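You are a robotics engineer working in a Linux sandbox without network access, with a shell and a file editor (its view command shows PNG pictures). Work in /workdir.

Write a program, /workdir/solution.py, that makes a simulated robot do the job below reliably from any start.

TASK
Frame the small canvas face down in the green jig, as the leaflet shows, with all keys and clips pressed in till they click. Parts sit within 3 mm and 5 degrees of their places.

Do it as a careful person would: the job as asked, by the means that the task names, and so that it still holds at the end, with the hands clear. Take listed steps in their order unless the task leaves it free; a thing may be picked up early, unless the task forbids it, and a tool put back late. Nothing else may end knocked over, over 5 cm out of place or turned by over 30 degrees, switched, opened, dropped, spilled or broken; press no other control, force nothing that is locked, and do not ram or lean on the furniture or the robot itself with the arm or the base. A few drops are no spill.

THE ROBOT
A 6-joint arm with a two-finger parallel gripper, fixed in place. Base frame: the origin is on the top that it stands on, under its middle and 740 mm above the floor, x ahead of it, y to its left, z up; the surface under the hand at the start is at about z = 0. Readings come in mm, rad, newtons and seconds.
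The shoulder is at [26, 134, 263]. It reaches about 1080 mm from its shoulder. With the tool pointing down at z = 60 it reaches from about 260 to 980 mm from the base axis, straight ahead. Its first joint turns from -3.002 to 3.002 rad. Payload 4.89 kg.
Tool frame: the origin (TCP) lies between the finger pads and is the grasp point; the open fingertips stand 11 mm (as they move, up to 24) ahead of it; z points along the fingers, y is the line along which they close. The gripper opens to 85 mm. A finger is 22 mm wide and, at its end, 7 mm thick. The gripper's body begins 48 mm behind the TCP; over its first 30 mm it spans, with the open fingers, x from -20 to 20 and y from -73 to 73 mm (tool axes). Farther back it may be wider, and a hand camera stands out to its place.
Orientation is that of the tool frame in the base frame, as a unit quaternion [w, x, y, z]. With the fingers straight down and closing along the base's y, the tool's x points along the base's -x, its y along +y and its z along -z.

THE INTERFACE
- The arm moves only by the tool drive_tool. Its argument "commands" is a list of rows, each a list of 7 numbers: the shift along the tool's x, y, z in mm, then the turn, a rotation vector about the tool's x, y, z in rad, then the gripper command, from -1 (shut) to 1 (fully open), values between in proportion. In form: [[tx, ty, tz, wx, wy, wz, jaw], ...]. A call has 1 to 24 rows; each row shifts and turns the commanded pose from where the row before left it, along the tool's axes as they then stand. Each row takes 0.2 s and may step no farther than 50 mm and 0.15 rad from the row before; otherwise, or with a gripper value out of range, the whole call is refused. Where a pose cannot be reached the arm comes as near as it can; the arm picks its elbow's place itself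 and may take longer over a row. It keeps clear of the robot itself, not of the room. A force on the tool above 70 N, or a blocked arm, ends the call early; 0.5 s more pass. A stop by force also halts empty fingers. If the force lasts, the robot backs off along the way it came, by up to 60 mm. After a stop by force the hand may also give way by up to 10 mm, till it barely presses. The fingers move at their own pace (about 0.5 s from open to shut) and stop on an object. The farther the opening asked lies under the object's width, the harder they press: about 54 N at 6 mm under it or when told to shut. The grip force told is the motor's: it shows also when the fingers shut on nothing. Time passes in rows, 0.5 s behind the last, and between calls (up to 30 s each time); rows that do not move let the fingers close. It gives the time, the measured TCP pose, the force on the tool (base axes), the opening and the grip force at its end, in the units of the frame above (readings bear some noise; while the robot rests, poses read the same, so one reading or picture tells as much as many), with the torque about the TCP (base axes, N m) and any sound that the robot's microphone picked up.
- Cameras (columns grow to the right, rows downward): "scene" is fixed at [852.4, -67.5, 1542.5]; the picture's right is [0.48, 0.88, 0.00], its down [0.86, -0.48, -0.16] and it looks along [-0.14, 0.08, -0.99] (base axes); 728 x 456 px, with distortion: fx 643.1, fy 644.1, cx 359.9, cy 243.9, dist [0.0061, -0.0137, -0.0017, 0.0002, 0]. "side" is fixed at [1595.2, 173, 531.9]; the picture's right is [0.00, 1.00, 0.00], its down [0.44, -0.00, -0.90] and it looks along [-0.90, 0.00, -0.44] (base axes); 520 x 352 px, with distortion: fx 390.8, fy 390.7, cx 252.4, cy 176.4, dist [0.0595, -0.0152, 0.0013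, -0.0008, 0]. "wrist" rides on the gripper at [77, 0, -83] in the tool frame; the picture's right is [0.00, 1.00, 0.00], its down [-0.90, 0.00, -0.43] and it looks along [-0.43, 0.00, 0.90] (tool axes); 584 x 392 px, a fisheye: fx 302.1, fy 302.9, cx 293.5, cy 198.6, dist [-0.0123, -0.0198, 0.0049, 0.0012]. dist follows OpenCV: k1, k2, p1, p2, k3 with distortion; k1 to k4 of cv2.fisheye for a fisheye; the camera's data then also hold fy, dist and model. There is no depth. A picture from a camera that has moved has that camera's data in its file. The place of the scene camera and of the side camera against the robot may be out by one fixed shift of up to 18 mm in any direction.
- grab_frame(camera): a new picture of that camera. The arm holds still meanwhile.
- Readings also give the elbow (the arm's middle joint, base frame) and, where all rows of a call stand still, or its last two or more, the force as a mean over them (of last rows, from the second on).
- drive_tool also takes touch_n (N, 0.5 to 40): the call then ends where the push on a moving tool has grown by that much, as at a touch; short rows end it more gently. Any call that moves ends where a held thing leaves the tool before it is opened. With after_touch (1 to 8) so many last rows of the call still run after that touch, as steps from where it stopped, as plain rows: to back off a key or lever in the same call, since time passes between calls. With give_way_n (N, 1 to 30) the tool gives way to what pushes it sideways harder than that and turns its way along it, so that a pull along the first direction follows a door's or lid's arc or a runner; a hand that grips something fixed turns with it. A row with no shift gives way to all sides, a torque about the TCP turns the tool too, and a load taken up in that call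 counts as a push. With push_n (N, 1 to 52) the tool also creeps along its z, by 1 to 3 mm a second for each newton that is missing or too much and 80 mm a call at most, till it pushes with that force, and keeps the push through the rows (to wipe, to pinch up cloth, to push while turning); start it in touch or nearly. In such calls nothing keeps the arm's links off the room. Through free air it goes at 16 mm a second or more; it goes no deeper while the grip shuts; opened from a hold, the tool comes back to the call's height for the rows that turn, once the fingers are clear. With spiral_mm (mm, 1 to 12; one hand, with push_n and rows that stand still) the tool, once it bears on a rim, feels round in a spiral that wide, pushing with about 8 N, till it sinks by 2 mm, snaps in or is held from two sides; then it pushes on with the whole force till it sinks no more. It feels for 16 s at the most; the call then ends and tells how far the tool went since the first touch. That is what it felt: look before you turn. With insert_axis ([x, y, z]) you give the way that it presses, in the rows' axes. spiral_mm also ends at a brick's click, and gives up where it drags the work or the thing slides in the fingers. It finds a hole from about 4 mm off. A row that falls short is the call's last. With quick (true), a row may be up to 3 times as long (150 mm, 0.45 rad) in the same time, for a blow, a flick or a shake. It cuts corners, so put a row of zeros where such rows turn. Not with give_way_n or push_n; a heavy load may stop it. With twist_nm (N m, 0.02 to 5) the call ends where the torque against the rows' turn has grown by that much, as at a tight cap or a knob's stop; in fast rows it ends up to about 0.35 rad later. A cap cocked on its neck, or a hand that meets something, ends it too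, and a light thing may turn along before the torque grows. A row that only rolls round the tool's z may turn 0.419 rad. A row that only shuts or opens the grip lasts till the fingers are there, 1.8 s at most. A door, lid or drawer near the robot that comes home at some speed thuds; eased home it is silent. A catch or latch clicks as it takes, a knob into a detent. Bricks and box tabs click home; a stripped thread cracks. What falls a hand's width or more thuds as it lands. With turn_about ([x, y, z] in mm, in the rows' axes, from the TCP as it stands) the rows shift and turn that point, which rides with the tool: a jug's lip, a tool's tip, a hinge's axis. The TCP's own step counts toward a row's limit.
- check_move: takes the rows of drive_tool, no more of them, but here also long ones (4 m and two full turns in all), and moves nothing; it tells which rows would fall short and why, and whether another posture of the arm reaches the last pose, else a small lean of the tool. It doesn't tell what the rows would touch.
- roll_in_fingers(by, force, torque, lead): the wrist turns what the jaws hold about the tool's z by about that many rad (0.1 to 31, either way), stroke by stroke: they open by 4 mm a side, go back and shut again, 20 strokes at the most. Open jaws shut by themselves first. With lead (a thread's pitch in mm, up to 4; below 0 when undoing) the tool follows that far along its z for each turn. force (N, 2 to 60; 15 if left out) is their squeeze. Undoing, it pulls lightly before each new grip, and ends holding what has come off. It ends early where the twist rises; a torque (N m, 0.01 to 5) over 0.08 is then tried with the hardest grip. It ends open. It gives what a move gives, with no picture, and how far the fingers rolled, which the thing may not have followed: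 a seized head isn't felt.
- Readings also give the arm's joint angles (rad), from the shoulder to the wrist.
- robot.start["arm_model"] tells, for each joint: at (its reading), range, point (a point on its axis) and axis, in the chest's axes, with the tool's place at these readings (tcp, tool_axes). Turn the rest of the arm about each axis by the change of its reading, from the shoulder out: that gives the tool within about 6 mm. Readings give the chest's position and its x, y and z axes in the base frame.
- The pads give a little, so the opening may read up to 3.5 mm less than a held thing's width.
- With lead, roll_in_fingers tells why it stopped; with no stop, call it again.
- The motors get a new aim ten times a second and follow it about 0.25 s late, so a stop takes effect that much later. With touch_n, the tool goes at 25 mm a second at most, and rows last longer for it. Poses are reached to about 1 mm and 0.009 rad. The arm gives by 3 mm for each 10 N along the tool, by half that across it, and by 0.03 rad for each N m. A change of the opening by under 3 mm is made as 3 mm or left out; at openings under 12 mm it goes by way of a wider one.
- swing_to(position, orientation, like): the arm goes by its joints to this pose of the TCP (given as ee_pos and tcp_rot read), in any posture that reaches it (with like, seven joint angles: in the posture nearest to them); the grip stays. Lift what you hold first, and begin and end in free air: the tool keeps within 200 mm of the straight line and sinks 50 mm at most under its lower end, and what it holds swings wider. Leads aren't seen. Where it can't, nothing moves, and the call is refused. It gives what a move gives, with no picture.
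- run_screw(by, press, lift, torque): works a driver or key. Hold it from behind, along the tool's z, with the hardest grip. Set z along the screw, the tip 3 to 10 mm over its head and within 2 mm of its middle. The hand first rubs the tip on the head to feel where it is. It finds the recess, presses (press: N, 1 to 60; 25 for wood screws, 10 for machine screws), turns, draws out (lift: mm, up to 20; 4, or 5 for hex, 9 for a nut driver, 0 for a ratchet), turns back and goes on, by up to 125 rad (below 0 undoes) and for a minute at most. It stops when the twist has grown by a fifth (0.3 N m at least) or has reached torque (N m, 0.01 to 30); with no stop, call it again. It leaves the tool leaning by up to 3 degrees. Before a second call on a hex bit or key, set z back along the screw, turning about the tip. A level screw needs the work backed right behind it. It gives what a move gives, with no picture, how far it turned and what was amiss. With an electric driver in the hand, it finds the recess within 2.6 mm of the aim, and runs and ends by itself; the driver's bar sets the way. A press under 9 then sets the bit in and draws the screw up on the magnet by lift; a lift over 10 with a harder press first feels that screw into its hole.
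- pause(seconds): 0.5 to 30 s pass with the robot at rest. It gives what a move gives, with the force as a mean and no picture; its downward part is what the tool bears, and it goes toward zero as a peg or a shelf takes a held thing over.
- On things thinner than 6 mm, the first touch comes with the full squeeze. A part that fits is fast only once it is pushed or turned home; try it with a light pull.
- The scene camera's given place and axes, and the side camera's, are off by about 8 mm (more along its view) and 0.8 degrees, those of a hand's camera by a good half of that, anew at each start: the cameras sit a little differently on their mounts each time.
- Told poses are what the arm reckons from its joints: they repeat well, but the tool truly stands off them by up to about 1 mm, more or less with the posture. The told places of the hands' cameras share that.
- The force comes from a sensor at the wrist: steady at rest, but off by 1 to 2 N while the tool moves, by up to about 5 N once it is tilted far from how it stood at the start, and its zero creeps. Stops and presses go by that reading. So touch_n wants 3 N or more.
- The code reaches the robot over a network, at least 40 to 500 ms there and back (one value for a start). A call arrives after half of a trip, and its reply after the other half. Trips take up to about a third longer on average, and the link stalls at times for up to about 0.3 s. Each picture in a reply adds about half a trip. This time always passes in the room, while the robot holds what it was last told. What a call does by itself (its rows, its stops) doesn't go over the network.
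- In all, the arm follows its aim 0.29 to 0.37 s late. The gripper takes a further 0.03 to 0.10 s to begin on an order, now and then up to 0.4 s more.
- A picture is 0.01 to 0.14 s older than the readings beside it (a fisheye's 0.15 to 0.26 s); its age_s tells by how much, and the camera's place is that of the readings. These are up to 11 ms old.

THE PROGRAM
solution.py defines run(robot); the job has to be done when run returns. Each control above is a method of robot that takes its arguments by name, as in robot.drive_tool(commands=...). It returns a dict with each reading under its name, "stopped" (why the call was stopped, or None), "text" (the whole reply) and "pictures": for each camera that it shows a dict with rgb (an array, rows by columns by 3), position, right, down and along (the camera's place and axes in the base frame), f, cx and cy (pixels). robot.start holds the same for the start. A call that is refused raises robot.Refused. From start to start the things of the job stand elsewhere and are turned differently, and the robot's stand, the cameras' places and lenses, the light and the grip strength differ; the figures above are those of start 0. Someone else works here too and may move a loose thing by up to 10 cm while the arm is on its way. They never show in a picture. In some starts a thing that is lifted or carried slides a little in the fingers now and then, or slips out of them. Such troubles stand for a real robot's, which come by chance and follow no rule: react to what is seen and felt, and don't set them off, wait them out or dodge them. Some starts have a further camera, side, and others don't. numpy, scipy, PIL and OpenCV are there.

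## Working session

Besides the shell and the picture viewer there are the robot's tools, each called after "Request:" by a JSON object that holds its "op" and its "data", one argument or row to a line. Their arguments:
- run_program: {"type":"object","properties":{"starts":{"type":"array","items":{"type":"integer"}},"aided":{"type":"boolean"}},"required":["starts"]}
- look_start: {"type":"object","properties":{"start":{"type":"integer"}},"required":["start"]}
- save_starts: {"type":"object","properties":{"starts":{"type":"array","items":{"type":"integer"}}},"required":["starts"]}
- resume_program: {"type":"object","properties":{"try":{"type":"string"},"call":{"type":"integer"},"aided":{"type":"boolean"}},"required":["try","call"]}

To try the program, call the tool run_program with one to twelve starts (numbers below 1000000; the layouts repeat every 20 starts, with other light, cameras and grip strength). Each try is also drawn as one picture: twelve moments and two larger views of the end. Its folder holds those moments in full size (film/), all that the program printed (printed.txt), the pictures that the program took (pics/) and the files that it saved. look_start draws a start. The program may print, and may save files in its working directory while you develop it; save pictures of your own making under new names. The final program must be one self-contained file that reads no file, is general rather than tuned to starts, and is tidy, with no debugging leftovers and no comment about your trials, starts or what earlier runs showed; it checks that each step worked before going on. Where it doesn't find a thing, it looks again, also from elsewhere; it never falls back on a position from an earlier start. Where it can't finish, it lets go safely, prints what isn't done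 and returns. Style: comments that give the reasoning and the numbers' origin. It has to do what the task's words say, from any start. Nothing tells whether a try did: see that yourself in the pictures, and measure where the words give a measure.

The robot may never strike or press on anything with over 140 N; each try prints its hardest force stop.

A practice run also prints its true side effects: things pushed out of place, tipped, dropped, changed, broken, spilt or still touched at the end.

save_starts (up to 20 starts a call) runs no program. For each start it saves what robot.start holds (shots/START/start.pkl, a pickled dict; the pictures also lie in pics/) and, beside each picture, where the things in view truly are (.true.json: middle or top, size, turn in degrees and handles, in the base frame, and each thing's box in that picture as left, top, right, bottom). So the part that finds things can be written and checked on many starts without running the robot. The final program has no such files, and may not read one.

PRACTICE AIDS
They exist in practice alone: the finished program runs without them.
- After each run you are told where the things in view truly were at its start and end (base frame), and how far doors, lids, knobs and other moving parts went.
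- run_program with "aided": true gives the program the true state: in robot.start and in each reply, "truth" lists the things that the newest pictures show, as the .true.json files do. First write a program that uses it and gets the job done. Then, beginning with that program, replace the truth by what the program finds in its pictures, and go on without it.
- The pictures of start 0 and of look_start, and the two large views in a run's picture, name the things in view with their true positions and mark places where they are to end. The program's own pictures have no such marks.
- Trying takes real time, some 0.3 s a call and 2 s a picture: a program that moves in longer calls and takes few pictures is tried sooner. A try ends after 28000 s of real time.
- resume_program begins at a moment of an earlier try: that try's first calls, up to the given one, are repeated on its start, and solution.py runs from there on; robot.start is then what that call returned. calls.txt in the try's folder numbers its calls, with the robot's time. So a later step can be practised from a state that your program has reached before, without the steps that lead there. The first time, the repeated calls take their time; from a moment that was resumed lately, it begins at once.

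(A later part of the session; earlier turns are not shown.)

```bash
cd /workdir; cat src/p9*.py
```

```text
# ----------------------------------------------------------------------------------------
# The job, in the leaflet's order: long mouldings, short ones, keys, canvas, clips
# ----------------------------------------------------------------------------------------

TRIES = 20  # for each part
FORCES = (8, 14, 20, 27, 35, 43, 50)  # N; push fits take up to 45


class Seat:
    """Where a part belongs, in the axes of the jig or of the frame."""

    def __init__(self, kind, pose):
        self.kind, self.pose = kind, pose
        self.part, self.done, self.tries = None, False, 0

    def vacate(self):
        self.part.placed = False
        self.part.failures += 0.5
        self.part, self.done = None, False


def all_seats():
    x, y = (FRAME_LENGTH - MOULDING_WIDTH) / 2, (FRAME_WIDTH - MOULDING_WIDTH) / 2  # the middle lines
    sides = [turn(z=rad(angle)) @ shift(y=-off) for angle, off in ((180, y), (0, y), (90, x), (-90, x))]
    seats = [Seat(kind, raised(side, PLATE_TOP)) for kind, side in zip((LONG, LONG, SHORT, SHORT), sides)]
    seats += [Seat(KEYS, level((x * i, y * j, FRAME_TOP - KEY_HEIGHT / 2), -i * j * rad(45)))
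              for i, j in ((1, 1), (-1, -1), (1, -1), (-1, 1))]
    seats += [Seat(PICTURE, shift(z=PLATE_TOP + LIP_HEIGHT))]
    return seats + [Seat(CLIPS, side @ level((0, HOLE_OFFSET, FRAME_TOP), rad(90))) for side in sides]


class Framer(Handler):
    def __init__(self, robot):
        super().__init__(robot)
        self.seats = all_seats()
        self.frame = None  # once laid, it has 0.8 mm of play each way in the jig

    def place_of(self, seat):
        return (self.jig if seat.kind in (LONG, SHORT) else self.frame) @ seat.pose

    # ---- getting a part into the hand

    def goals(self, seat):
        """Where a part may be let go. Keys and canvas fit either way round, and a clip can be
        turned once it is in its hole. A key is held by its upper half, so it goes half in."""
        turns = {KEYS: (0, 180), PICTURE: (0, 180), CLIPS: sorted(range(-165, 181, 15), key=abs)}
        place = raised(self.place_of(seat), {KEYS: KEY_HEIGHT / 2 + 1, CLIPS: 1.0}.get(seat.kind, 0))
        return [place @ turn(z=rad(angle)) for angle in turns.get(seat.kind, [0])]

    def plan_fitting(self, part, seat, boxes):
        grasps = self.reachable(part, grasps_of(part, *FITTING_FACES[part.kind]), boxes)
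        return self.plan(part, grasps, self.goals(seat), boxes)

    def seat_holds(self, pose, seat, boxes):
        """The holds that a part lying this way up offers and that have room at the seat."""
        grasps = grasps_of(Thing(seat.kind, pose, 1.0, None), *FITTING_FACES[seat.kind])
        return [g for g, gap in zip(grasps, self.hold_room(self.goals(seat), grasps, boxes).max(0)) if gap > LEAST_ROOM]

    def plan_two_goes(self, part, seat, boxes):
        """A plan to lay the part where it can then be taken as the seat needs it, even if it
        comes to lie a little askew. Failing that, any open spot is a step forward."""
        def handy(spots):
            holds = self.seat_holds(spots[0], seat, boxes)
            turned = [[moved(turn(z=angle) @ spot, spot[:3, 3]) for spot in spots] for angle in (-0.12, 0.12)]
            room = np.min([self.hold_room(poses, holds, boxes).max(1, initial=0) for poses in turned], 0)
            return [spot for spot, gap in zip(spots, room) if gap > LEAST_ROOM]

        plan = self.plan_aside(part, boxes, pick=handy)
        if plan or not self.seat_is_open(part, seat, boxes):
            return plan
        return self.plan_aside(part, boxes, pick=lambda spots: [s for s in spots if distance(s, part.pose) > 50])

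    def seat_is_open(self, part, seat, boxes):
        return bool(self.seat_holds(righted(part.pose, HANDY_WAYS_UP[part.kind][0]), seat, boxes))

    def frame_in_reach(self, boxes):
        """Whether an upright hand has room over each corner and side of the frame."""
        return all(self.room([hand_pose(apply(self.jig, (x, y, 95)), yaw) for yaw in np.radians(range(0, 360, 45))],
                             46, boxes, 5).max() > 5 for x, y in lattice([-138, 0, 138], [-108, 108]))

    def make_way(self, part, seat):
        """Moves whatever keeps the hand from a part: a neighbour, else the leaflet."""
        def possible(boxes):
            return self.can_take(part, boxes) and self.seat_is_open(part, seat, boxes)

        around = [Box(pose, (-60, -60, -60), (60, 60, 60), 60) for pose in (part.pose, self.place_of(seat))]
        near = sorted((thing for thing in self.in_the_way(around) if thing is not part and thing.failures < 2),
                      key=lambda thing: min(box.gap(thing.points()).min() for box in part.boxes()))
        for thing in near:
            if possible(self.boxes(part, thing)) and self.plan_aside(thing, self.boxes(thing), around):
                return self.set_aside(thing, around)
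        if possible(self.boxes(part, leaflet=False)):
            return self.shift_leaflet(self.leaflet_places(), lambda b: self.frame_in_reach(b) and possible(b), part)
        if near and possible(self.boxes(part, *near, leaflet=False)):
            return self.set_aside(near[0], around)
        part.failures += 1
        raise Failed(f"a {part.kind.name} cannot be taken where it lies")

    def fetch(self, seat):
        """Takes a part with a hold that suits the seat, and returns the pose it is to get."""
        def promise(part):
            plan = self.plan_fitting(part, seat, self.boxes(part))
            ease = 0.03 * (1 + plan.worth) if plan else 0
            return min(part.best, 0.88) + 0.02 * part.sure - 0.06 * part.failures + ease

        for _ in range(5):
            self.search(seat.kind)
            room = [Box(self.place_of(seat), low, high, 5) for low, high in seat.kind.boxes]
            strays = sorted(self.in_the_way(room), key=lambda thing: thing.kind is seat.kind)
            if strays and strays[0].kind is not seat.kind:
                self.set_aside(strays[0])
                continue
            part = strays[0] if strays else max(self.loose(seat.kind), key=promise)
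            self.inspect(part)
            plan = self.plan_fitting(part, seat, self.boxes(part))
            if plan:
                self.take(part, plan.grasp)
                return plan.goal
            plan = self.plan_two_goes(part, seat, self.boxes(part))
            if plan:
                self.take(part, plan.grasp)
                self.set_down(plan.goal)
            else:
                self.make_way(part, seat)
        raise Failed(f"no {seat.kind.name} could be taken as it is needed")

    # ---- putting parts in; each is true if the part is down in its place

    def height_over(self, goal):
        return self.held_pose[2, 3] - goal[2, 3]

    def lay_moulding(self, goal):
        """The blocks leave 0.8 mm at each end, so the moulding is led along what is there."""
        def at(along, inward, up, tilt=0.0):
            return goal @ shift(along, inward, up) @ turn(y=rad(tilt))

        if any(seat.part and seat.kind is not self.held.kind for seat in self.seats[:4]):
            # Down to just over the blocks outside its place, in against the mitres and down
            # between the blocks; then out against these, or its lip would land on the others'.
            self.bring(at(0, -3, 31))
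            self.poise(at(0, -3, 28))
            if self.guide(at(0, -3, 13), 3, touch_n=4) and self.height_over(goal) > 16:
                return False
            self.guide(at(0, 0.8, 13), 1)
            self.guide(at(0, 0.8, 7), 2, touch_n=12)
            self.guide(at(0, -1, 7), 1)
            self.guide(at(0, -1, 0), 2, touch_n=12)
            if self.height_over(goal) > 3:
                return False
            self.guide(at(0, 0, 0), 2)
        else:
            # One end dips in and bears on its block; then the other end clears the block there.
            self.bring(at(-5, 2, 35, 3.5))
            self.poise(at(-5, 2, 30, 3.5))
            if self.guide(at(-5, 2, 13, 3.5), 3, touch_n=4) and self.height_over(goal) > 16:
                return False
            self.guide(at(1, 2, 13, 3.5), 1)
            self.guide(at(1.8, 2, 1), 2)
            if self.height_over(goal) > 3.5:
                return False
            self.guide(at(0, -1.2, 0.5), 1)
            self.guide(at(0, -0.5, 0), 1)
        return True

    def sink(self, goal, start, end, enough, force):
        """Lowers the held part from `start` to `end` mm over its goal. If it bears on a rim
        while more than `enough` too high, it feels round for the opening."""
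        self.poise(raised(goal, start))
        unloaded = self.arm.force[2]  # the sensor is off by up to 5 N with the hand tilted far
        if self.guide(raised(goal, end), 1.2, touch_n=4) and self.height_over(goal) > enough:
            self.guide(raised(goal, end), 0.6, touch_n=force + 1)  # on the chamfer it only needs more push
        if self.height_over(goal) > enough:
            self.arm.push(max(force + unloaded, 2.0), spiral=4)
        if self.height_over(goal) > enough:
            self.feel_hold()
            return False
        return True

    def set_key(self, goal):
        """With the key 25 mm over the slot the camera sees both, so that its own error drops out."""
        self.bring(raised(goal, KEY_HEIGHT / 2 + 24))
        slot, share, _ = fit_outline(SLOT, raised(goal, -1), [self.snap()], (1, 1, 0, 0, 0, 0.01), (2.5, 2, 1.5))
        return self.sink(raised(slot, 1) if share > 0.5 else goal, KEY_HEIGHT / 2 + 6, 0.5, 4, 10)

    def lay_canvas(self, goal):
        self.bring(raised(goal, CANVAS_HEIGHT + 10))
        return self.sink(goal, CANVAS_HEIGHT + 4, -1, 4, 8)

    def stand_clip(self, goal):
        """The pin has 0.4 mm of play. Between the fingers the camera sees both hole and knob."""
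        self.bring(raised(goal, PIN_LENGTH + 14))
        view, across = self.snap(), self.arm.pose[:3, 1]
        hole, share, _ = fit_outline(HOLE, raised(goal, -1), [view], (1.5, 1.5, 0, 0, 0, 0), (2.5, 2, 1.5))
        off = knob_offset(view, apply(self.held_pose, KNOB_TOP * UP), across) * across
        return self.sink(shift(*-off) @ raised(hole, 1) if share > 0.7 else goal, PIN_LENGTH + 3, 1.5, 4, 7)

    # ---- finishing and checking

    def check_frame(self, seat=None):
        """Looks whether each moulding that was laid lies in its place, and where the frame is."""
        self.arm.grip(85)
        view = self.look(apply(self.jig, (0, 0, FRAME_TOP)), 310)
        keyed = any(seat.part for seat in self.seats if seat.kind is KEYS)
        amiss = []
        for seat in [seat for seat in self.seats[:4] if seat.part and not keyed]:
            place = self.place_of(seat)
            pose, share, _ = fit_outline(seat.kind.look, place, [view], (2, 2, 0, 0, 0, 0.01), (4, 3, 2, 1.5))
            seat.part.pose = pose
            if share < 0.45 or distance(pose, place) > 2.5 or norm(turn_between(pose, place)) > rad(1):
                amiss.append(seat.kind.name)
                seat.vacate()
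        self.update(view)
        if amiss:
            raise Failed(f"a {amiss[0]} does not lie in its place")
        if all(seat.part for seat in self.seats[:4]):
            self.frame, _, _ = fit_outline(FRAME, self.jig, [view], (0.8, 0.8, 0, 0, 0, 0.004), (3, 2, 1.5))

    def press(self, top):
        """Presses on a point with the shut fingertips, harder step by step, till a click is
        heard. Returns whether it was, and how far above the point the fingertips ended."""
        arm = self.arm
        arm.grip(0)
        # With its elbow bent by over 2.55 rad the arm chatters on a hard stop. Leaning the hand
        # by 12 degrees opens the elbow; it then presses with the outer edge of one fingertip.
        tools = np.array([hand_pose(top, yaw) @ turn(x=lean) @ shift(y=-7 * np.sign(lean), z=-finger_reach(0))
                          for yaw, lean in lattice(np.radians(range(0, 360, 15)), np.radians([0, -12, 12]))])
        costs = 20 * np.maximum(posture(tools)[0][:, 2] - 2.54, 0) + 50 * (1 + tools[:, 2, 2])
        costs += [0.3 * norm(turn_between(arm.aim, tool)) for tool in tools]
        tool = tools[np.where(self.room(raised(tools, 3), 0, self.boxes()) > 0, costs, 99).argmin()]
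        self.travel(raised(tool, 18))
        arm.settle(raised(tool, 18), 0.5)
        before = arm.clicks
        arm.nudge(-18 * UP, 2.5, touch_n=4)
        for force in FORCES:
            # What stands high is cocked or beside its place, and only gets a light push.
            if arm.clicks > before or force > 15 and arm.pose[2, 3] > tool[2, 3] + 4:
                break
            arm.push(force)
        height = arm.pose[2, 3] - tool[2, 3]
        arm.nudge((20 + GIVE * max(arm.force[2], 0)) * UP, 8)
        return arm.clicks > before, height

    def press_key(self, seat):
        top = apply(self.place_of(seat), KEY_HEIGHT / 2 * UP)
        clicked, height = self.press(top)
        if clicked and height < 2:
            return
        self.arm.grip(85)
        view = self.look(top, 160)
        _, share, _ = fit_outline(KEY_FACE, self.place_of(seat), [view], (1, 1, 0, 0, 0, 0.02), (2.5, 2, 1.5))
        if share < 0.5 or height > 4:
            seat.vacate()
            self.update(view, [KEYS])
            raise Failed("a key is not in its slot")
        if height > 0.3:  # flush after the hardest push, it has clicked before or unheard
            raise Failed("a key did not click")

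    def check_canvas(self, seat):
        self.arm.grip(85)
        place = self.place_of(seat)
        view = self.look(place[:3, 3], 300)
        pose, share, _ = fit_outline(CANVAS, place, [view], (2, 2, 3, 0.03, 0.03, 0.01), (4, 3, 2, 1.5))
        off = pose[:3, 3] - place[:3, 3]
        if share < 0.6 or norm(off[:2]) > 3 or off[2] > 3 or norm(turn_between(pose, place)) > rad(1.5):
            seat.vacate()
            self.update(view)
            raise Failed("the canvas does not lie in the frame")

    def turn_clip(self, part, place):
        """Takes the standing clip by its knob, the fingertips above its tab, and turns it."""
        arm = self.arm
        grasps = [Grasp(hand_pose((3 + finger_reach(KNOB_WIDTH)) * UP, yaw), 26, KNOB_WIDTH, 1.0)
                  for yaw in np.radians(range(0, 360, 30))]
        plan = self.plan(part, self.reachable(part, grasps, self.boxes(part)), [place], self.boxes(part))
        if not plan:
            raise Failed("there is no room to turn a clip")
        arm.grip(plan.grasp.opening)
        self.travel(raised(part.pose @ plan.grasp.tool, self.hover_height(part, plan.grasp)))
        self.close_on(part, plan.grasp)
        try:
            arm.follow(glide(arm.aim, place @ inv(part.pose) @ arm.aim, finger_points(KNOB_WIDTH), 5, 0.12))
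        finally:
            self.let_go()

    def press_clip(self, seat):
        """The tab is turned over the canvas first, for a clip that has clicked is fast."""
        place = self.place_of(seat)
        for _ in range(4):
            view = self.look(place[:3, 3], 150)
            pose = find_tab(view, place[:3, 3])
            if pose is None:
                seat.vacate()
                self.update(view, [CLIPS])
                raise Failed("a clip does not stand in its hole")
            seat.part.pose = pose
            if norm(turn_between(pose, place)) < rad(2.5):
                break
            self.turn_clip(seat.part, moved(place, pose[:3, 3]))
        else:
            raise Failed("a clip's tab does not point inward")
        clicked, height = self.press(np.r_[pose[:2, 3], FRAME_TOP + KNOB_TOP])
        if not clicked and not -2 < height < 0:  # before the click it stands a millimetre higher
            raise Failed("a clip did not click")

    def fill(self, seat):
        put_in, finish = {LONG: (self.lay_moulding, self.check_frame), SHORT: (self.lay_moulding, self.check_frame),
                          KEYS: (self.set_key, self.press_key), PICTURE: (self.lay_canvas, self.check_canvas),
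                          CLIPS: (self.stand_clip, self.press_clip)}[seat.kind]
        if not seat.part:
            if seat.kind is PICTURE:
                self.check_frame()  # the keys have drawn the frame together
            goal = self.fetch(seat)
            for _ in range(2):
                if put_in(goal):
                    break
                self.arm.nudge(15 * UP, 5)
            else:
                raise Failed(f"a {seat.kind.name} did not go into its place")
            seat.part, self.held.placed = self.held, True
            self.let_go()
            seat.part.pose = moved(goal, self.place_of(seat)[:3, 3])
        finish(seat)
        seat.done = True

    # ---- the whole job

    def set_up(self):
        self.calibrate(self.get_bearings())
        self.leaflet_home = self.leaflet
        self.survey(RIGHT_SIDE)

    def free_shoulder(self):
        """The leaflet may stand so near the robot that the arm cannot swing to the mouldings."""
        hands = np.array([hand_pose(apply(self.jig, (x, y, 100)), 0) for x, y in ((-500, -80), (-400, 120))])
        needed = np.nanmin(posture(hands)[0][:, 0])
        if self.swing_range(self.boxes())[0] > needed:
            self.shift_leaflet(self.leaflet_places(),
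                               lambda boxes: self.swing_range(boxes)[0] < needed and self.frame_in_reach(boxes))

    def put_leaflet_back(self):
        if distance(self.leaflet, self.leaflet_home) > 15:
            self.shift_leaflet(self.leaflet_home[None], lambda boxes: True)

    def persist(self, step, tries):
        """Repeats a step till it works, with the hand made free between the tries."""
        trouble = None
        for _ in range(tries):
            try:
                if trouble:
                    self.recover(trouble)
                return step()
            except TROUBLES as failure:
                trouble = str(failure)
                print("trying again:", trouble)
        raise Failed(trouble)

    def next_part(self):
        seat = next(seat for seat in self.seats if not seat.done)
        seat.tries += 1
        if seat.tries <= TRIES:
            self.fill(seat)

    def assemble(self):
        self.persist(self.set_up, 3)
        self.persist(self.free_shoulder, TRIES)
        self.survey(LEFT_SIDE)
        while not all(seat.done for seat in self.seats):
            self.persist(self.next_part, TRIES)
            if any(seat.tries > TRIES for seat in self.seats):
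                raise Failed("a part keeps coming out of its place")

    def withdraw(self):
        """Leaves the hand empty, open and well above the work."""
        arm = self.arm
        if self.held:
            try:
                self.recover("")
            except TROUBLES:
                if self.held:  # straight down onto whatever is there, so that it does not fall
                    arm.nudge(-self.held_pose[2, 3] * UP, 3, touch_n=4)
                    self.let_go()
        self.back_off()
        if self.leaflet_home is not None:
            try:
                self.persist(self.put_leaflet_back, 8)
            except Failed:
                print("not done: the leaflet is not back in its place")
            arm.grip(85)
            self.look(self.jig[:3, 3], 360)


def run(robot):
    framer = Framer(robot)
    try:
        framer.assemble()
    except TROUBLES as trouble:
        print("giving up:", trouble)
    try:
        framer.withdraw()
    except TROUBLES as trouble:
        print("the hand stays where it is:", trouble)
    missing = [seat.kind.name for seat in framer.seats if not seat.done]
    print("not done: " + ", ".join(missing) if missing else "the canvas is framed")
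```

```bash
cd /workdir; cat src/p7*.py; cat src/p6*.py
```

```text
# ----------------------------------------------------------------------------------------
# Ways to take hold of the parts
# ----------------------------------------------------------------------------------------

# A pair of faces for the jaws, in the part's axes: the line along which they close, groups
# of points that the pads should cover, the part's width there (0 if it is not known), the
# opening to come in with, planes (normal, offset) that the fingers must stay beyond, and
# how good a hold it is.
Faces = namedtuple("Faces", "axis contacts width opening planes worth")
Grasp = namedtuple("Grasp", "tool opening width worth")  # the tool's pose is in the part's axes
LEANS = np.radians([0, -15, 15, -30, 30, -45, 45, -58, 58])


def spread(middle, half, count=5):
    return middle + np.linspace(-half, half, count)


def bar_faces(axis, middle, width, openings, floors, top, worth):
    """Both sides of a bar round a point; the fingertips stay above a floor."""
    heights = np.linspace(floors[0] + 1, top - 1, 5)
    contacts = middle + lattice(spread(0, 9), heights) @ [np.cross(axis, Z), Z]
    return [Faces(axis, [contacts], width, opening, [(Z, floor)], worth - 0.02 * (openings[0] - opening))
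            for opening in openings for floor in floors]


# Mouldings are taken above the lip and near the middle, so that they hang level. Where they
# lie close together only the 7 mm thin ends of the fingers go between them.
MOULDING_FACES = [faces for x in (0, -25, 25, -55, 55) for faces in
                  bar_faces(Y, x * X, MOULDING_WIDTH, (46, 40), (10, 17.5), MOULDING_HEIGHT, 1 - abs(x) / 130)]
# The canvas lies face down, so the fingertips stay 6 mm above its cloth.
CROSSBAR_FACES = [faces for y in (0, -28, 28) for faces in
                  bar_faces(X, y * Y, CROSSBAR_WIDTH, (36,), (6,), CANVAS_HEIGHT, 1 - abs(y) / 100)]
STRETCHER_SPOTS = [(X, -106, 0), (X, 106, 0), (Y, -34, -76), (Y, -34, 76), (Y, 34, -76), (Y, 34, 76)]
STRETCHER_FACES = [faces for axis, x, y in STRETCHER_SPOTS for faces in
                   bar_faces(axis, x * X + y * Y, STRETCHER_WIDTH, (42,), (5.5,), CANVAS_HEIGHT, 0.8)]
KEY_FACES = [Faces(X, [lattice([0], spread(0, 6), spread(0, 7, 8))], 20, 32, [], 1.6),
             Faces(Y, [lattice([x], [0], spread(0, 7, 8)) for x in (-9, 9)], 14.4, 27, [], 1.3),
             Faces(Z, [lattice(spread(0, 8), spread(0, 4), [0])], KEY_HEIGHT, 28, [], 1.0)]
ABOVE_TAB = (Z, TAB_THICKNESS + 1.2)
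KNOB_FACES = [Faces(X, [lattice([0], spread(0, 3), spread(7.2, 4.2))], KNOB_WIDTH, 26, [ABOVE_TAB], 1.3),
              Faces(Y, [lattice(spread(0, 3), [0], spread(7.2, 4.2))], KNOB_WIDTH, 26, [], 1.2)]
TAB_FACES = [Faces(Z, [lattice(spread(19, 7), spread(0, 5), [0.8])], TAB_THICKNESS, 16, [(X, 9.0)], 1.0)]

# Any hold will do to set a part aside. To put it in, the fingers must also clear the frame.
ANY_FACES = {LONG: MOULDING_FACES, SHORT: MOULDING_FACES, PICTURE: CROSSBAR_FACES + STRETCHER_FACES,
             KEYS: KEY_FACES, CLIPS: KNOB_FACES + TAB_FACES}
FITTING_FACES = {LONG: (MOULDING_FACES, []), SHORT: (MOULDING_FACES, []), PICTURE: (CROSSBAR_FACES, []),
                 KEYS: (KEY_FACES[:2], [(Z, 0.5)]), CLIPS: (KNOB_FACES, [ABOVE_TAB])}
HANDY_WAYS_UP = {LONG: [Z], SHORT: [Z], PICTURE: [Z], KEYS: [Z, -Z], CLIPS: [Y, -Y]}


def rough_faces(part):
    """The jaws across a small part from any side. It turns as they shut, so such a hold only
    serves to take it out of a corner."""
    if not part.kind.small:
        return []
    core = lattice(*[spread(0, 5, 3)] * 3) + (6.8 * Z if part.kind is CLIPS else 0)
    faces = []
    for yaw in np.radians(range(0, 180, 15)):
        axis = apply(turn(z=yaw), X) @ part.pose[:3, :3]
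        low, high = np.percentile(part.kind.look.corners @ axis, [0, 100])
        contacts = core + np.outer((low + high) / 2 - core @ axis, axis)
        faces.append(Faces(axis, [contacts], 0, 4 * math.ceil((high - low + 7) / 4), [], 0.5))
    return faces


def ground_plane(kind, up, clearance):
    """The plane just above what a small part rests on, when `up` (its axes) is upward."""
    return up, (kind.look.corners @ up).min() + clearance


def pinches(faces, up, planes):
    """For each lean about the closing line: the fingers set so that the pads cover the most,
    and set a little to either side of that, in case something is in the way."""
    if abs(up @ faces.axis) > 0.62:
        return
    down = faces.axis * (up @ faces.axis) - up
    contacts = np.array(faces.contacts)
    middle = contacts.mean((0, 1))
    tips = lattice(np.arange(-14, 14.1, 1.0), np.arange(-8, 14, 0.25))
    fingers = finger_points(faces.opening) - finger_reach(faces.opening) * Z
    for lean in LEANS:
        z = apply(turn(*lean * faces.axis), down / norm(down))
        axes = np.array([np.cross(faces.axis, z), faces.axis, z])
        points = middle + tips @ axes[::2]
        free = np.ones(len(tips), bool)
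        for normal, offset in faces.planes + planes:
            free &= points @ normal + (fingers @ axes @ normal).min() >= offset
        across, ahead = np.moveaxis((contacts - middle) @ axes[::2].T - tips[free, None, None], -1, 0)
        cover = (np.minimum(11 - np.abs(across), -ahead) / 2).clip(0, 1).mean(-1).min(-1)
        hold = cover - 0.005 * np.abs(tips[free, 0]) + 0.003 * tips[free, 1]
        if hold.max(initial=0) < 0.2:
            continue
        aside = tips[free, 0] - tips[free, 0][hold.argmax()]
        for band in [aside == 0] + [aside > 4, aside < -4] * (faces.width <= 20):
            k = np.where(band, hold, 0).argmax()
            for side in (1, -1) if band[k] and hold[k] >= 0.2 else ():
                tool = shift(*points[free][k] - finger_reach(faces.width) * z)
                tool[:3, :3] = axes.T * [side, side, 1]
                yield Grasp(tool, faces.opening, faces.width, faces.worth * hold[k] - 0.2 * abs(lean))


def grasps_of(part, faces, planes):
    up = part.pose[2, :3]
    # A small part that leans on something is also tried with the fingertips above that.
    clearances = [0.9, 6.0] if np.abs(up).max() < 0.98 else [0.9]
    grounds = [[ground_plane(part.kind, up, c)] for c in clearances] if part.kind.small else [[]]
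    return [grasp for pair in faces for ground in grounds for grasp in pinches(pair, up, planes + ground)]


# ----------------------------------------------------------------------------------------
# The workplace: what stands where, looking about and getting about
# ----------------------------------------------------------------------------------------

SIGHT = np.array([-math.sin(rad(18)), 0, math.cos(rad(18))])  # middle of the view past the fingers
DETOURS = [(0, 0), (260, 40), (0, -130), (-230, -110), (380, 200)]  # round the leaflet, in the jig's axes
COUNT = {LONG: 2, SHORT: 2, RACK: 1, PICTURE: 1, KEYS: 4, CLIPS: 4}


def leaflet_boxes(pose, doubt):
    """Board, foot and the struts behind the board, grown by the doubt in their place."""
    half = BOARD_WIDTH / 2
    return [Box(pose @ BOARD, (-half, 0, -3), (half, BOARD_LENGTH, 0), doubt),
            Box(pose, (-half - doubt, -doubt, 0), (half + doubt, FOOT_DEPTH + doubt, 3)),
            Box(pose, (-half + 60, 100, 0), (half - 60, 165, 170))]


def smallest_gap(boxes, centres, radii):
    """For each pose's balls, the smallest gap to the boxes; beyond 50 mm is of no interest."""
    gap = np.full(len(centres), 50.0)
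    low, high = (centres - radii[:, None]).min(0), (centres + radii[:, None]).max(0)
    for box in boxes:
        near = np.all((low < box.pose[:3, 3] + box.extent + 12) & (high > box.pose[:3, 3] - box.extent - 12), 1)
        if near.any():
            gap = np.minimum(gap, (box.gap(centres[:, near]) - radii[near]).min(1))
    return gap


class Workplace:
    def __init__(self, robot):
        self.robot, self.arm = robot, Arm(robot)
        self.mount, self.gain = np.eye(4), 1.0
        self.jig = self.leaflet = None
        self.doubt = 15.0  # in the leaflet's place, till the camera is calibrated
        self.things = []
        self.held = self.grasp = None  # the part in the hand, and the tool's pose in its axes

    # ---- room to move

    def fixtures(self):
        """The jig, the robot's base plate and the chest behind the bench (160 high)."""
        blocks = [Box(self.jig, *np.sort([low * corner, high * corner], 0)) for corner in lattice([-1, 1], [-1, 1], [1])
                  for low, high in ((np.array([105, 125, 0]), np.array([174, 144, BLOCK_TOP])),
                                    (np.array([155, 75, 0]), np.array([174, 144, BLOCK_TOP])))]
        return blocks + [Box(self.jig, (-180, -150, 0), (180, 150, PLATE_TOP)), BASE_PLATE,
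                         Box(self.jig, (-410, 472, 0), (410, 1100, 165))]

    def boxes(self, *skip, leaflet=True):
        boxes = self.fixtures() + (leaflet_boxes(self.leaflet, self.doubt) if leaflet else [])
        return boxes + [box for thing in self.things if thing.credit > 0.66 and thing not in (*skip, self.held)
                        for box in thing.boxes()]

    def swing_range(self, boxes):
        """How far the first joint can turn either way before the shoulder, which sticks out
        at the height of the leaflet's top, would meet something."""
        now = posture(self.arm.aim[None])[0][0, 0]
        swings = now + 0.01 * np.arange(-300, 301)
        shoulder = SHOULDER + SHOULDER_OFFSET * np.c_[-np.sin(swings), np.cos(swings), 0 * swings]
        gap = np.min([box.gap(shoulder) for box in boxes if box.pose[2, 3] + box.extent[2] > 160], 0)
        blocked = swings[gap < min(SHOULDER_RADIUS + LINK_MARGIN, gap[300] - 0.5)]
        return blocked[blocked < now].max(initial=-3), blocked[blocked > now].min(initial=3)

    def room(self, poses, opening, boxes, spare=0.0, load=np.zeros((0, 3))):
        """The smallest gap between the robot and anything else at each pose; -99 out of range.
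        The hand, and the points of a load (tool frame), are taken `spare` mm larger."""
        poses = np.asarray(poses)
        joints, links, sizes = posture(poses)
        least, most = self.swing_range(boxes)
        valid = np.flatnonzero(in_range(joints) & (joints[:, 0] > least) & (joints[:, 0] < most))
        gap = np.full(len(poses), -99.0)
        if len(valid):
            hand = np.vstack([hand_balls(opening), at_height(load, 0)])
            points = hand[:, :3] @ poses[valid, :3, :3].transpose(0, 2, 1) + poses[valid, None, :3, 3]
            centres, radii = np.concatenate([links[valid], points], 1), np.r_[sizes + LINK_MARGIN, hand[:, 3] + spare]
            height = (centres[..., 2] - radii).min(1)
            gap[valid] = np.minimum(smallest_gap(boxes, centres, radii), np.where(height < 0, height, np.inf))
            own = np.flatnonzero(hand[:, 3])
            balls = np.concatenate([links[valid, -WRIST_BALLS:], points[:, own]], 1)
            gap[valid[~clear_of_itself(links[valid], balls, np.r_[sizes[-WRIST_BALLS:], hand[own, 3]])]] = -99.0
        return gap

    def ground_at(self, point):
        """Height of what a small part would lie on there."""
        boxes = self.fixtures()[:-2] + [box for thing in self.things if not thing.kind.small and thing is not self.held
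                                        for box in thing.boxes()]
        heights = np.arange(0.0, 60.0, 0.5)
        column = np.c_[np.tile(point[:2], (len(heights), 1)), heights]
        return heights[np.min([box.gap(column) for box in boxes], 0) <= 0.01].max(initial=0.0)

    def routes(self, start, goal, hanging, room):
        """Lists of stops between two poses, the low and direct ones first: a part that slips
        should not fall far. `hanging` are the points of hand and load, in the tool frame."""
        def lifted(pose, height):
            return raised(pose, max(0.0, height - apply(pose, hanging)[:, 2].min()))

        def bearing(point):
            return math.atan2(*(point - SHOULDER)[1::-1])

        @lru_cache(None)
        def over(end, height):
            """The stop over an end; where straight up is tight, the hand backs out along its
            fingers. If the end itself is tight, the way out may be as tight."""
            pose = (start, goal)[end]
            least = min(room([pose], 0), 0) - 0.5
            stops = (lifted(pose @ shift(z=-back), height) for back in (0, 40, 80))
            tight = None
            for stop in (stop for stop in stops if room(line(pose, stop, 15.0), 0) >= least):
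                if room([stop], 5) >= 0:
                    return stop
                tight = stop if tight is None else tight
            return tight

        low = 32.0 if self.held else 56.0  # over mouldings on the bench; over clips on the frame
        middle = tool_poses(posture(np.array([start, goal]))[0].mean(0)[None])[0]
        detours = list(apply(self.jig, at_height(DETOURS, 0)))
        for heights, vias in (((low, 45, 56, 90), [None]), ((45, 70), detours), ((170, 310), [None] + detours)):
            for height in sorted({max(h, low) for h in heights}):
                for first, last in dict.fromkeys([(height, height), (low, height), (height, low)]):
                    up, top = over(0, first), over(1, last)
                    for via in vias if up is not None and top is not None else ():
                        if via is None:
                            yield [up, top]
                            continue
                        for like in (middle, start, goal):
                            attitude = turn(z=bearing(via) - bearing(like[:3, 3])) @ like
                            yield [up, lifted(moved(attitude, via + UP * min(up[2, 3], top[2, 3])), height), top]

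    def travel(self, goal):
        """Goes to a pose in free air by a way on which nothing is touched."""
        arm = self.arm
        arm.rezero()
        opening, boxes = max(arm.width, 0.0), self.boxes()
        load = self.held.points(inv(self.grasp)) if self.held else np.zeros((0, 3))
        hanging = np.vstack([finger_points(opening), load])
        step, angle = (30.0, 0.1) if self.held else (45.0, 0.13)

        def room(poses, spare):
            return self.room(poses, opening, boxes, spare, load).min()

        refusals = 0
        for stops in self.routes(arm.aim, goal, hanging, room):
            if not np.isfinite(posture(np.array(stops))[0]).all():
                continue
            # The arm lags 0.3 s and cuts corners, so it halts for a row at each.
            across = [pose for a, b in zip(stops, stops[1:]) for pose in (*glide(a, b, hanging, step, angle), b)]
            if room(across, 5) < min(0.0, room(stops[:1], 5) - 0.5, max(room(stops[-1:], 5) - 0.5, -4)):
                continue
            path = [*line(arm.aim, stops[0], 20.0), stops[0]] * int(distance(arm.aim, stops[0]) > 0.5) + across
            path += [stops[-1], *line(stops[-1], goal, 15.0)] * int(distance(stops[-1], goal) > 0.5)
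            if arm.can_follow(path):
                arm.follow(path)
                return
            refusals += 1
            if refusals > 5:
                break
        raise Failed("no clear way")

    # ---- looking

    def snap(self):
        """A picture from the hand. It is up to 0.26 s old, so the arm rests first."""
        self.arm.rest(1)
        view = View(self.robot.grab_frame(camera="wrist")["pictures"]["wrist"], self.mount, self.gain)
        view.hide_hand(self.arm.pose, self.arm.width)
        return view

    def look(self, point, span, yaw=None, slant=0.0, toward=np.zeros(3)):
        """Looks at a point from `span` mm, as nearly from above (or at that slant, toward that
        side) as the room allows, else from farther off. A yaw says which way is up in the picture."""
        poses, costs = [], []
        for heading, lean in lattice(np.radians(range(0, 360, 15)), np.radians([-68, -55, -42, -30, -18, -5, 8, 22])):
            pose = hand_pose((0, 0, 0), heading, lean)
            wanted = norm(turn_between(self.arm.aim, pose)) * 0.1 if yaw is None else 1 - math.cos(heading - yaw)
            wanted += abs(abs(lean + rad(18)) - slant) - toward @ pose[:3, :3] @ SIGHT
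            for far in (1.0, 1.35, 1.8):
                poses.append(moved(pose, point - pose[:3, :3] @ (HAND_CAMERA + far * span * SIGHT)))
                costs.append(wanted + 1.2 * (far - 1))
        costs = np.where(self.room(poses, self.arm.opening, self.boxes(), 6) > 0, costs, np.inf)
        for _ in range(4):
            if not np.isfinite(costs.min()):
                break
            pose = poses[costs.argmin()]
            try:
                self.travel(pose)
                return self.snap()
            except Failed:
                if self.arm.stopped:
                    raise
                costs[[distance(pose, other) < 0.4 * span for other in poses]] = np.inf
        raise Failed("no place to look from")

    def screen(self, view):
        """Takes the leaflet out of a picture: it is as white as a key, and has clips printed on it."""
        for box in leaflet_boxes(self.leaflet, 1.5)[:2]:
            view.hide_sheet(box)
        return view

    def loose(self, kind):
        return [thing for thing in self.things if thing.kind is kind and not thing.placed and thing is not self.held]

    def update(self, view, kinds=COUNT, focus=None):
        """Brings the list of loose things up to date with what a picture shows well."""
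        def well_seen(thing):
            points = np.vstack([thing.points(), thing.point + lattice([-20, 20], [-20, 20], [0])])
            return (view.shows(view.project(points)).mean() > 0.95 and not hidden(thing.point)
                    and norm((thing.point - view.pose[:3, 3])[:2]) < 0.6 * view.pose[2, 3])

        def hidden(point):
            ray = np.linspace(point, view.pose[:3, 3], 60)
            return min(box.gap(ray).min() for box in leaflet_boxes(self.leaflet, 4) + [BASE_PLATE]) < 4

        def ruled_out(kind, point):
            sight = (point - view.pose[:3, 3]) / norm(point - view.pose[:3, 3])
            known = [(thing.point, 17) for thing in self.things if thing.placed and thing.kind is kind]
            known += [(key.point, 10) for key in self.loose(KEYS) if key.view is view and key.match > 0.85]
            known += [(screw, 6) for screw in apply(self.jig, SCREWS)]
            return any(norm(np.cross(spot - point, sight)) < radius for spot, radius in known)

        def merge(found, sorts):
            for new in found:
                new.sure = well_seen(new)
            for old in sorted((thing for kind in sorts for thing in self.loose(kind)), key=lambda t: t is not focus):
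                same = [new for new in found if new.kind is old.kind and norm(new.point - old.point) < old.kind.apart]
                if same:
                    new = same[0]
                    found.remove(new)
                    if new.sure or old is focus or new.match > old.match and not old.sure:
                        old.seen(new.pose, new.match)
                        old.sure, old.view = new.sure, view
                elif well_seen(old) and not (old.kind.small and (old.doubts or old is focus)):
                    self.things.remove(old)  # doubtful spots are kept, or they would be found anew
            self.things += found
            for kind in sorts:  # with all of a kind accounted for, poor matches are something else
                if sum(t.kind is kind and (t.placed or t.sure and t.credit > 0.88) for t in self.things) >= COUNT[kind]:
                    self.things = [t for t in self.things
                                   if t not in self.loose(kind) or t.credit > 0.88 or t.doubts or t is focus]

        self.screen(view)
        large = [kind for kind in kinds if not kind.small]
        if large:
            taken = self.fixtures()[:8] + [box for thing in self.things if thing.placed for box in thing.boxes()]
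            merge(find_large(view, self.jig, large, taken), large)
        for kind in kinds:
            if kind.small:
                merge(find_small(view, self.jig, kind, self.ground_at, ruled_out), [kind])

    def survey(self, spots, span=340, **how):
        self.arm.grip(85)
        for x, y in spots:
            try:
                self.update(self.look(apply(self.jig, (x, y, 0)), span, **how))
            except Failed as trouble:
                print("could not look at a part of the bench:", trouble)
                self.back_off()

    def back_off(self):
        """After a stop: straight up a little, so that the next way starts in free air."""
        if self.arm.stopped:
            self.arm.nudge(25 * UP, 10)

    # ---- first bearings

    def look_round(self, swing):
        """Three pictures all round from 420 mm up, well above the leaflet. Only the hand rolls:
        a swing of the arm could push the leaflet over with the shoulder."""
        arm = self.arm

        def lookout(angle, roll):
            return shift(*SHOULDER[:2]) @ turn(z=angle) @ hand_pose((520, SIDE_OFFSET, 420), roll)

        now = posture(arm.pose[None])[0][0]
        arm.move(raised(arm.aim, max(0.0, 340 - arm.aim[2, 3])))
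        arm.move(lookout(now[0], -now[5]))
        rolls = np.array([-2.1, 0, 2.1]) * (1 if now[5] > 0 else -1)
        count = 1 + math.ceil(max(abs(swing - now[0]) / 0.08, abs(rolls[0] + now[5]) / 0.1))
        arm.follow([lookout(*x) for x in np.linspace((now[0], -now[5]), (swing, rolls[0]), count)])
        views = []
        for roll in rolls:
            arm.move(lookout(swing, roll))
            views.append(self.snap())
        return views

    def regrade(self, views, factor):
        self.gain = self.gain * factor
        for view in views:
            view.rgb *= np.float32(factor)

    def get_bearings(self):
        """Finds the jig and the leaflet. The bench's grey then sets the pictures' brightness,
        and the leaflet's paper their white."""
        self.arm.grip(85)
        swing = posture(self.arm.pose[None])[0][0, 0]
        for _ in range(4):
            views = self.look_round(swing)
            self.jig = find_jig(views)
            if self.jig is not None:
                # From a little left of the jig the leaflet's face is seen, not its back.
                beside = math.atan2(*(self.jig[:3, 3] - SHOULDER)[1::-1]) + 0.15
                if swing <= beside + 0.1:
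                    break
                swing = beside
            else:
                swing += math.copysign(0.4, 0.5 - swing)  # on toward the middle of the bench
        if self.jig is None:
            raise Failed("the jig was not found")
        around = ground_grid(self.jig, (700, 430), 6.0)
        greys = [grey[shown] for grey, shown in (view.from_above(view.channel((0, 1, 0)), around) for view in views)]
        self.regrade(views, BENCH_GREY / np.percentile(np.concatenate(greys), 20))
        self.leaflet, _ = find_leaflet(views, self.jig)
        page = ground_grid(self.leaflet @ BOARD @ shift(y=BOARD_LENGTH / 2), (BOARD_WIDTH - 40, BOARD_LENGTH - 40), 10)
        paper = np.vstack([rgb[shown] for rgb, shown in (view.from_above(view.rgb, page) for view in views)])
        paper = np.median(paper[paper[:, 1] >= np.median(paper[:, 1])], 0) if len(paper) else np.ones(3)
        self.regrade(views, paper[1] / paper)
        if apply(inv(self.jig), self.leaflet[:3, 3])[1] < 0:
            self.jig = self.jig @ turn(z=math.pi)
        return views

    def calibrate(self, views):
        """The hand camera sits about 5 mm and half a degree off its told place. The jig's
        blocks, seen from all round, near and far, show by how much. Looks that are barred by
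        the doubt in the leaflet's place are made up for once that is known better."""
        plan = [((0, 0), 300, 0, 0), ((140, 110), 150, 0.8, 0.4), ((0, 0), 270, 1.6, 0.3),  # spot, span, yaw, slant
                ((140, -110), 150, -0.6, 0), ((0, 0), 270, -1.6, 0.3), ((140, -110), 150, -2.6, 0.4),
                ((0, 0), 300, -3.1, 0)]
        high, views = views, list(views)
        for _ in range(2):
            barred = []
            for (x, y), span, yaw, slant in plan:
                try:
                    views.append(self.look(apply(self.jig, (x, y, BLOCK_TOP)), span, yaw_of(self.jig) + yaw, slant))
                except Failed:
                    self.back_off()
                    barred.append(((x, y), span, yaw, slant))
            self.jig, share, change = fit_outline(JIG, self.jig, views, (8, 8, 0, 0, 0, 0.03),
                                                  (10, 8, 5, 3, 2, 1.5, 1.5), (5, 5, 5, 0.01, 0.01, 0.01))
            self.mount = self.mount @ change
            for view in views:
                view.pose = view.told @ self.mount
            self.leaflet, _ = find_leaflet(high, self.jig, self.leaflet)
            self.doubt, plan = 4.0, barred
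        if share < 0.6:
            raise Failed("the camera could not be calibrated on the jig")
        return views
```

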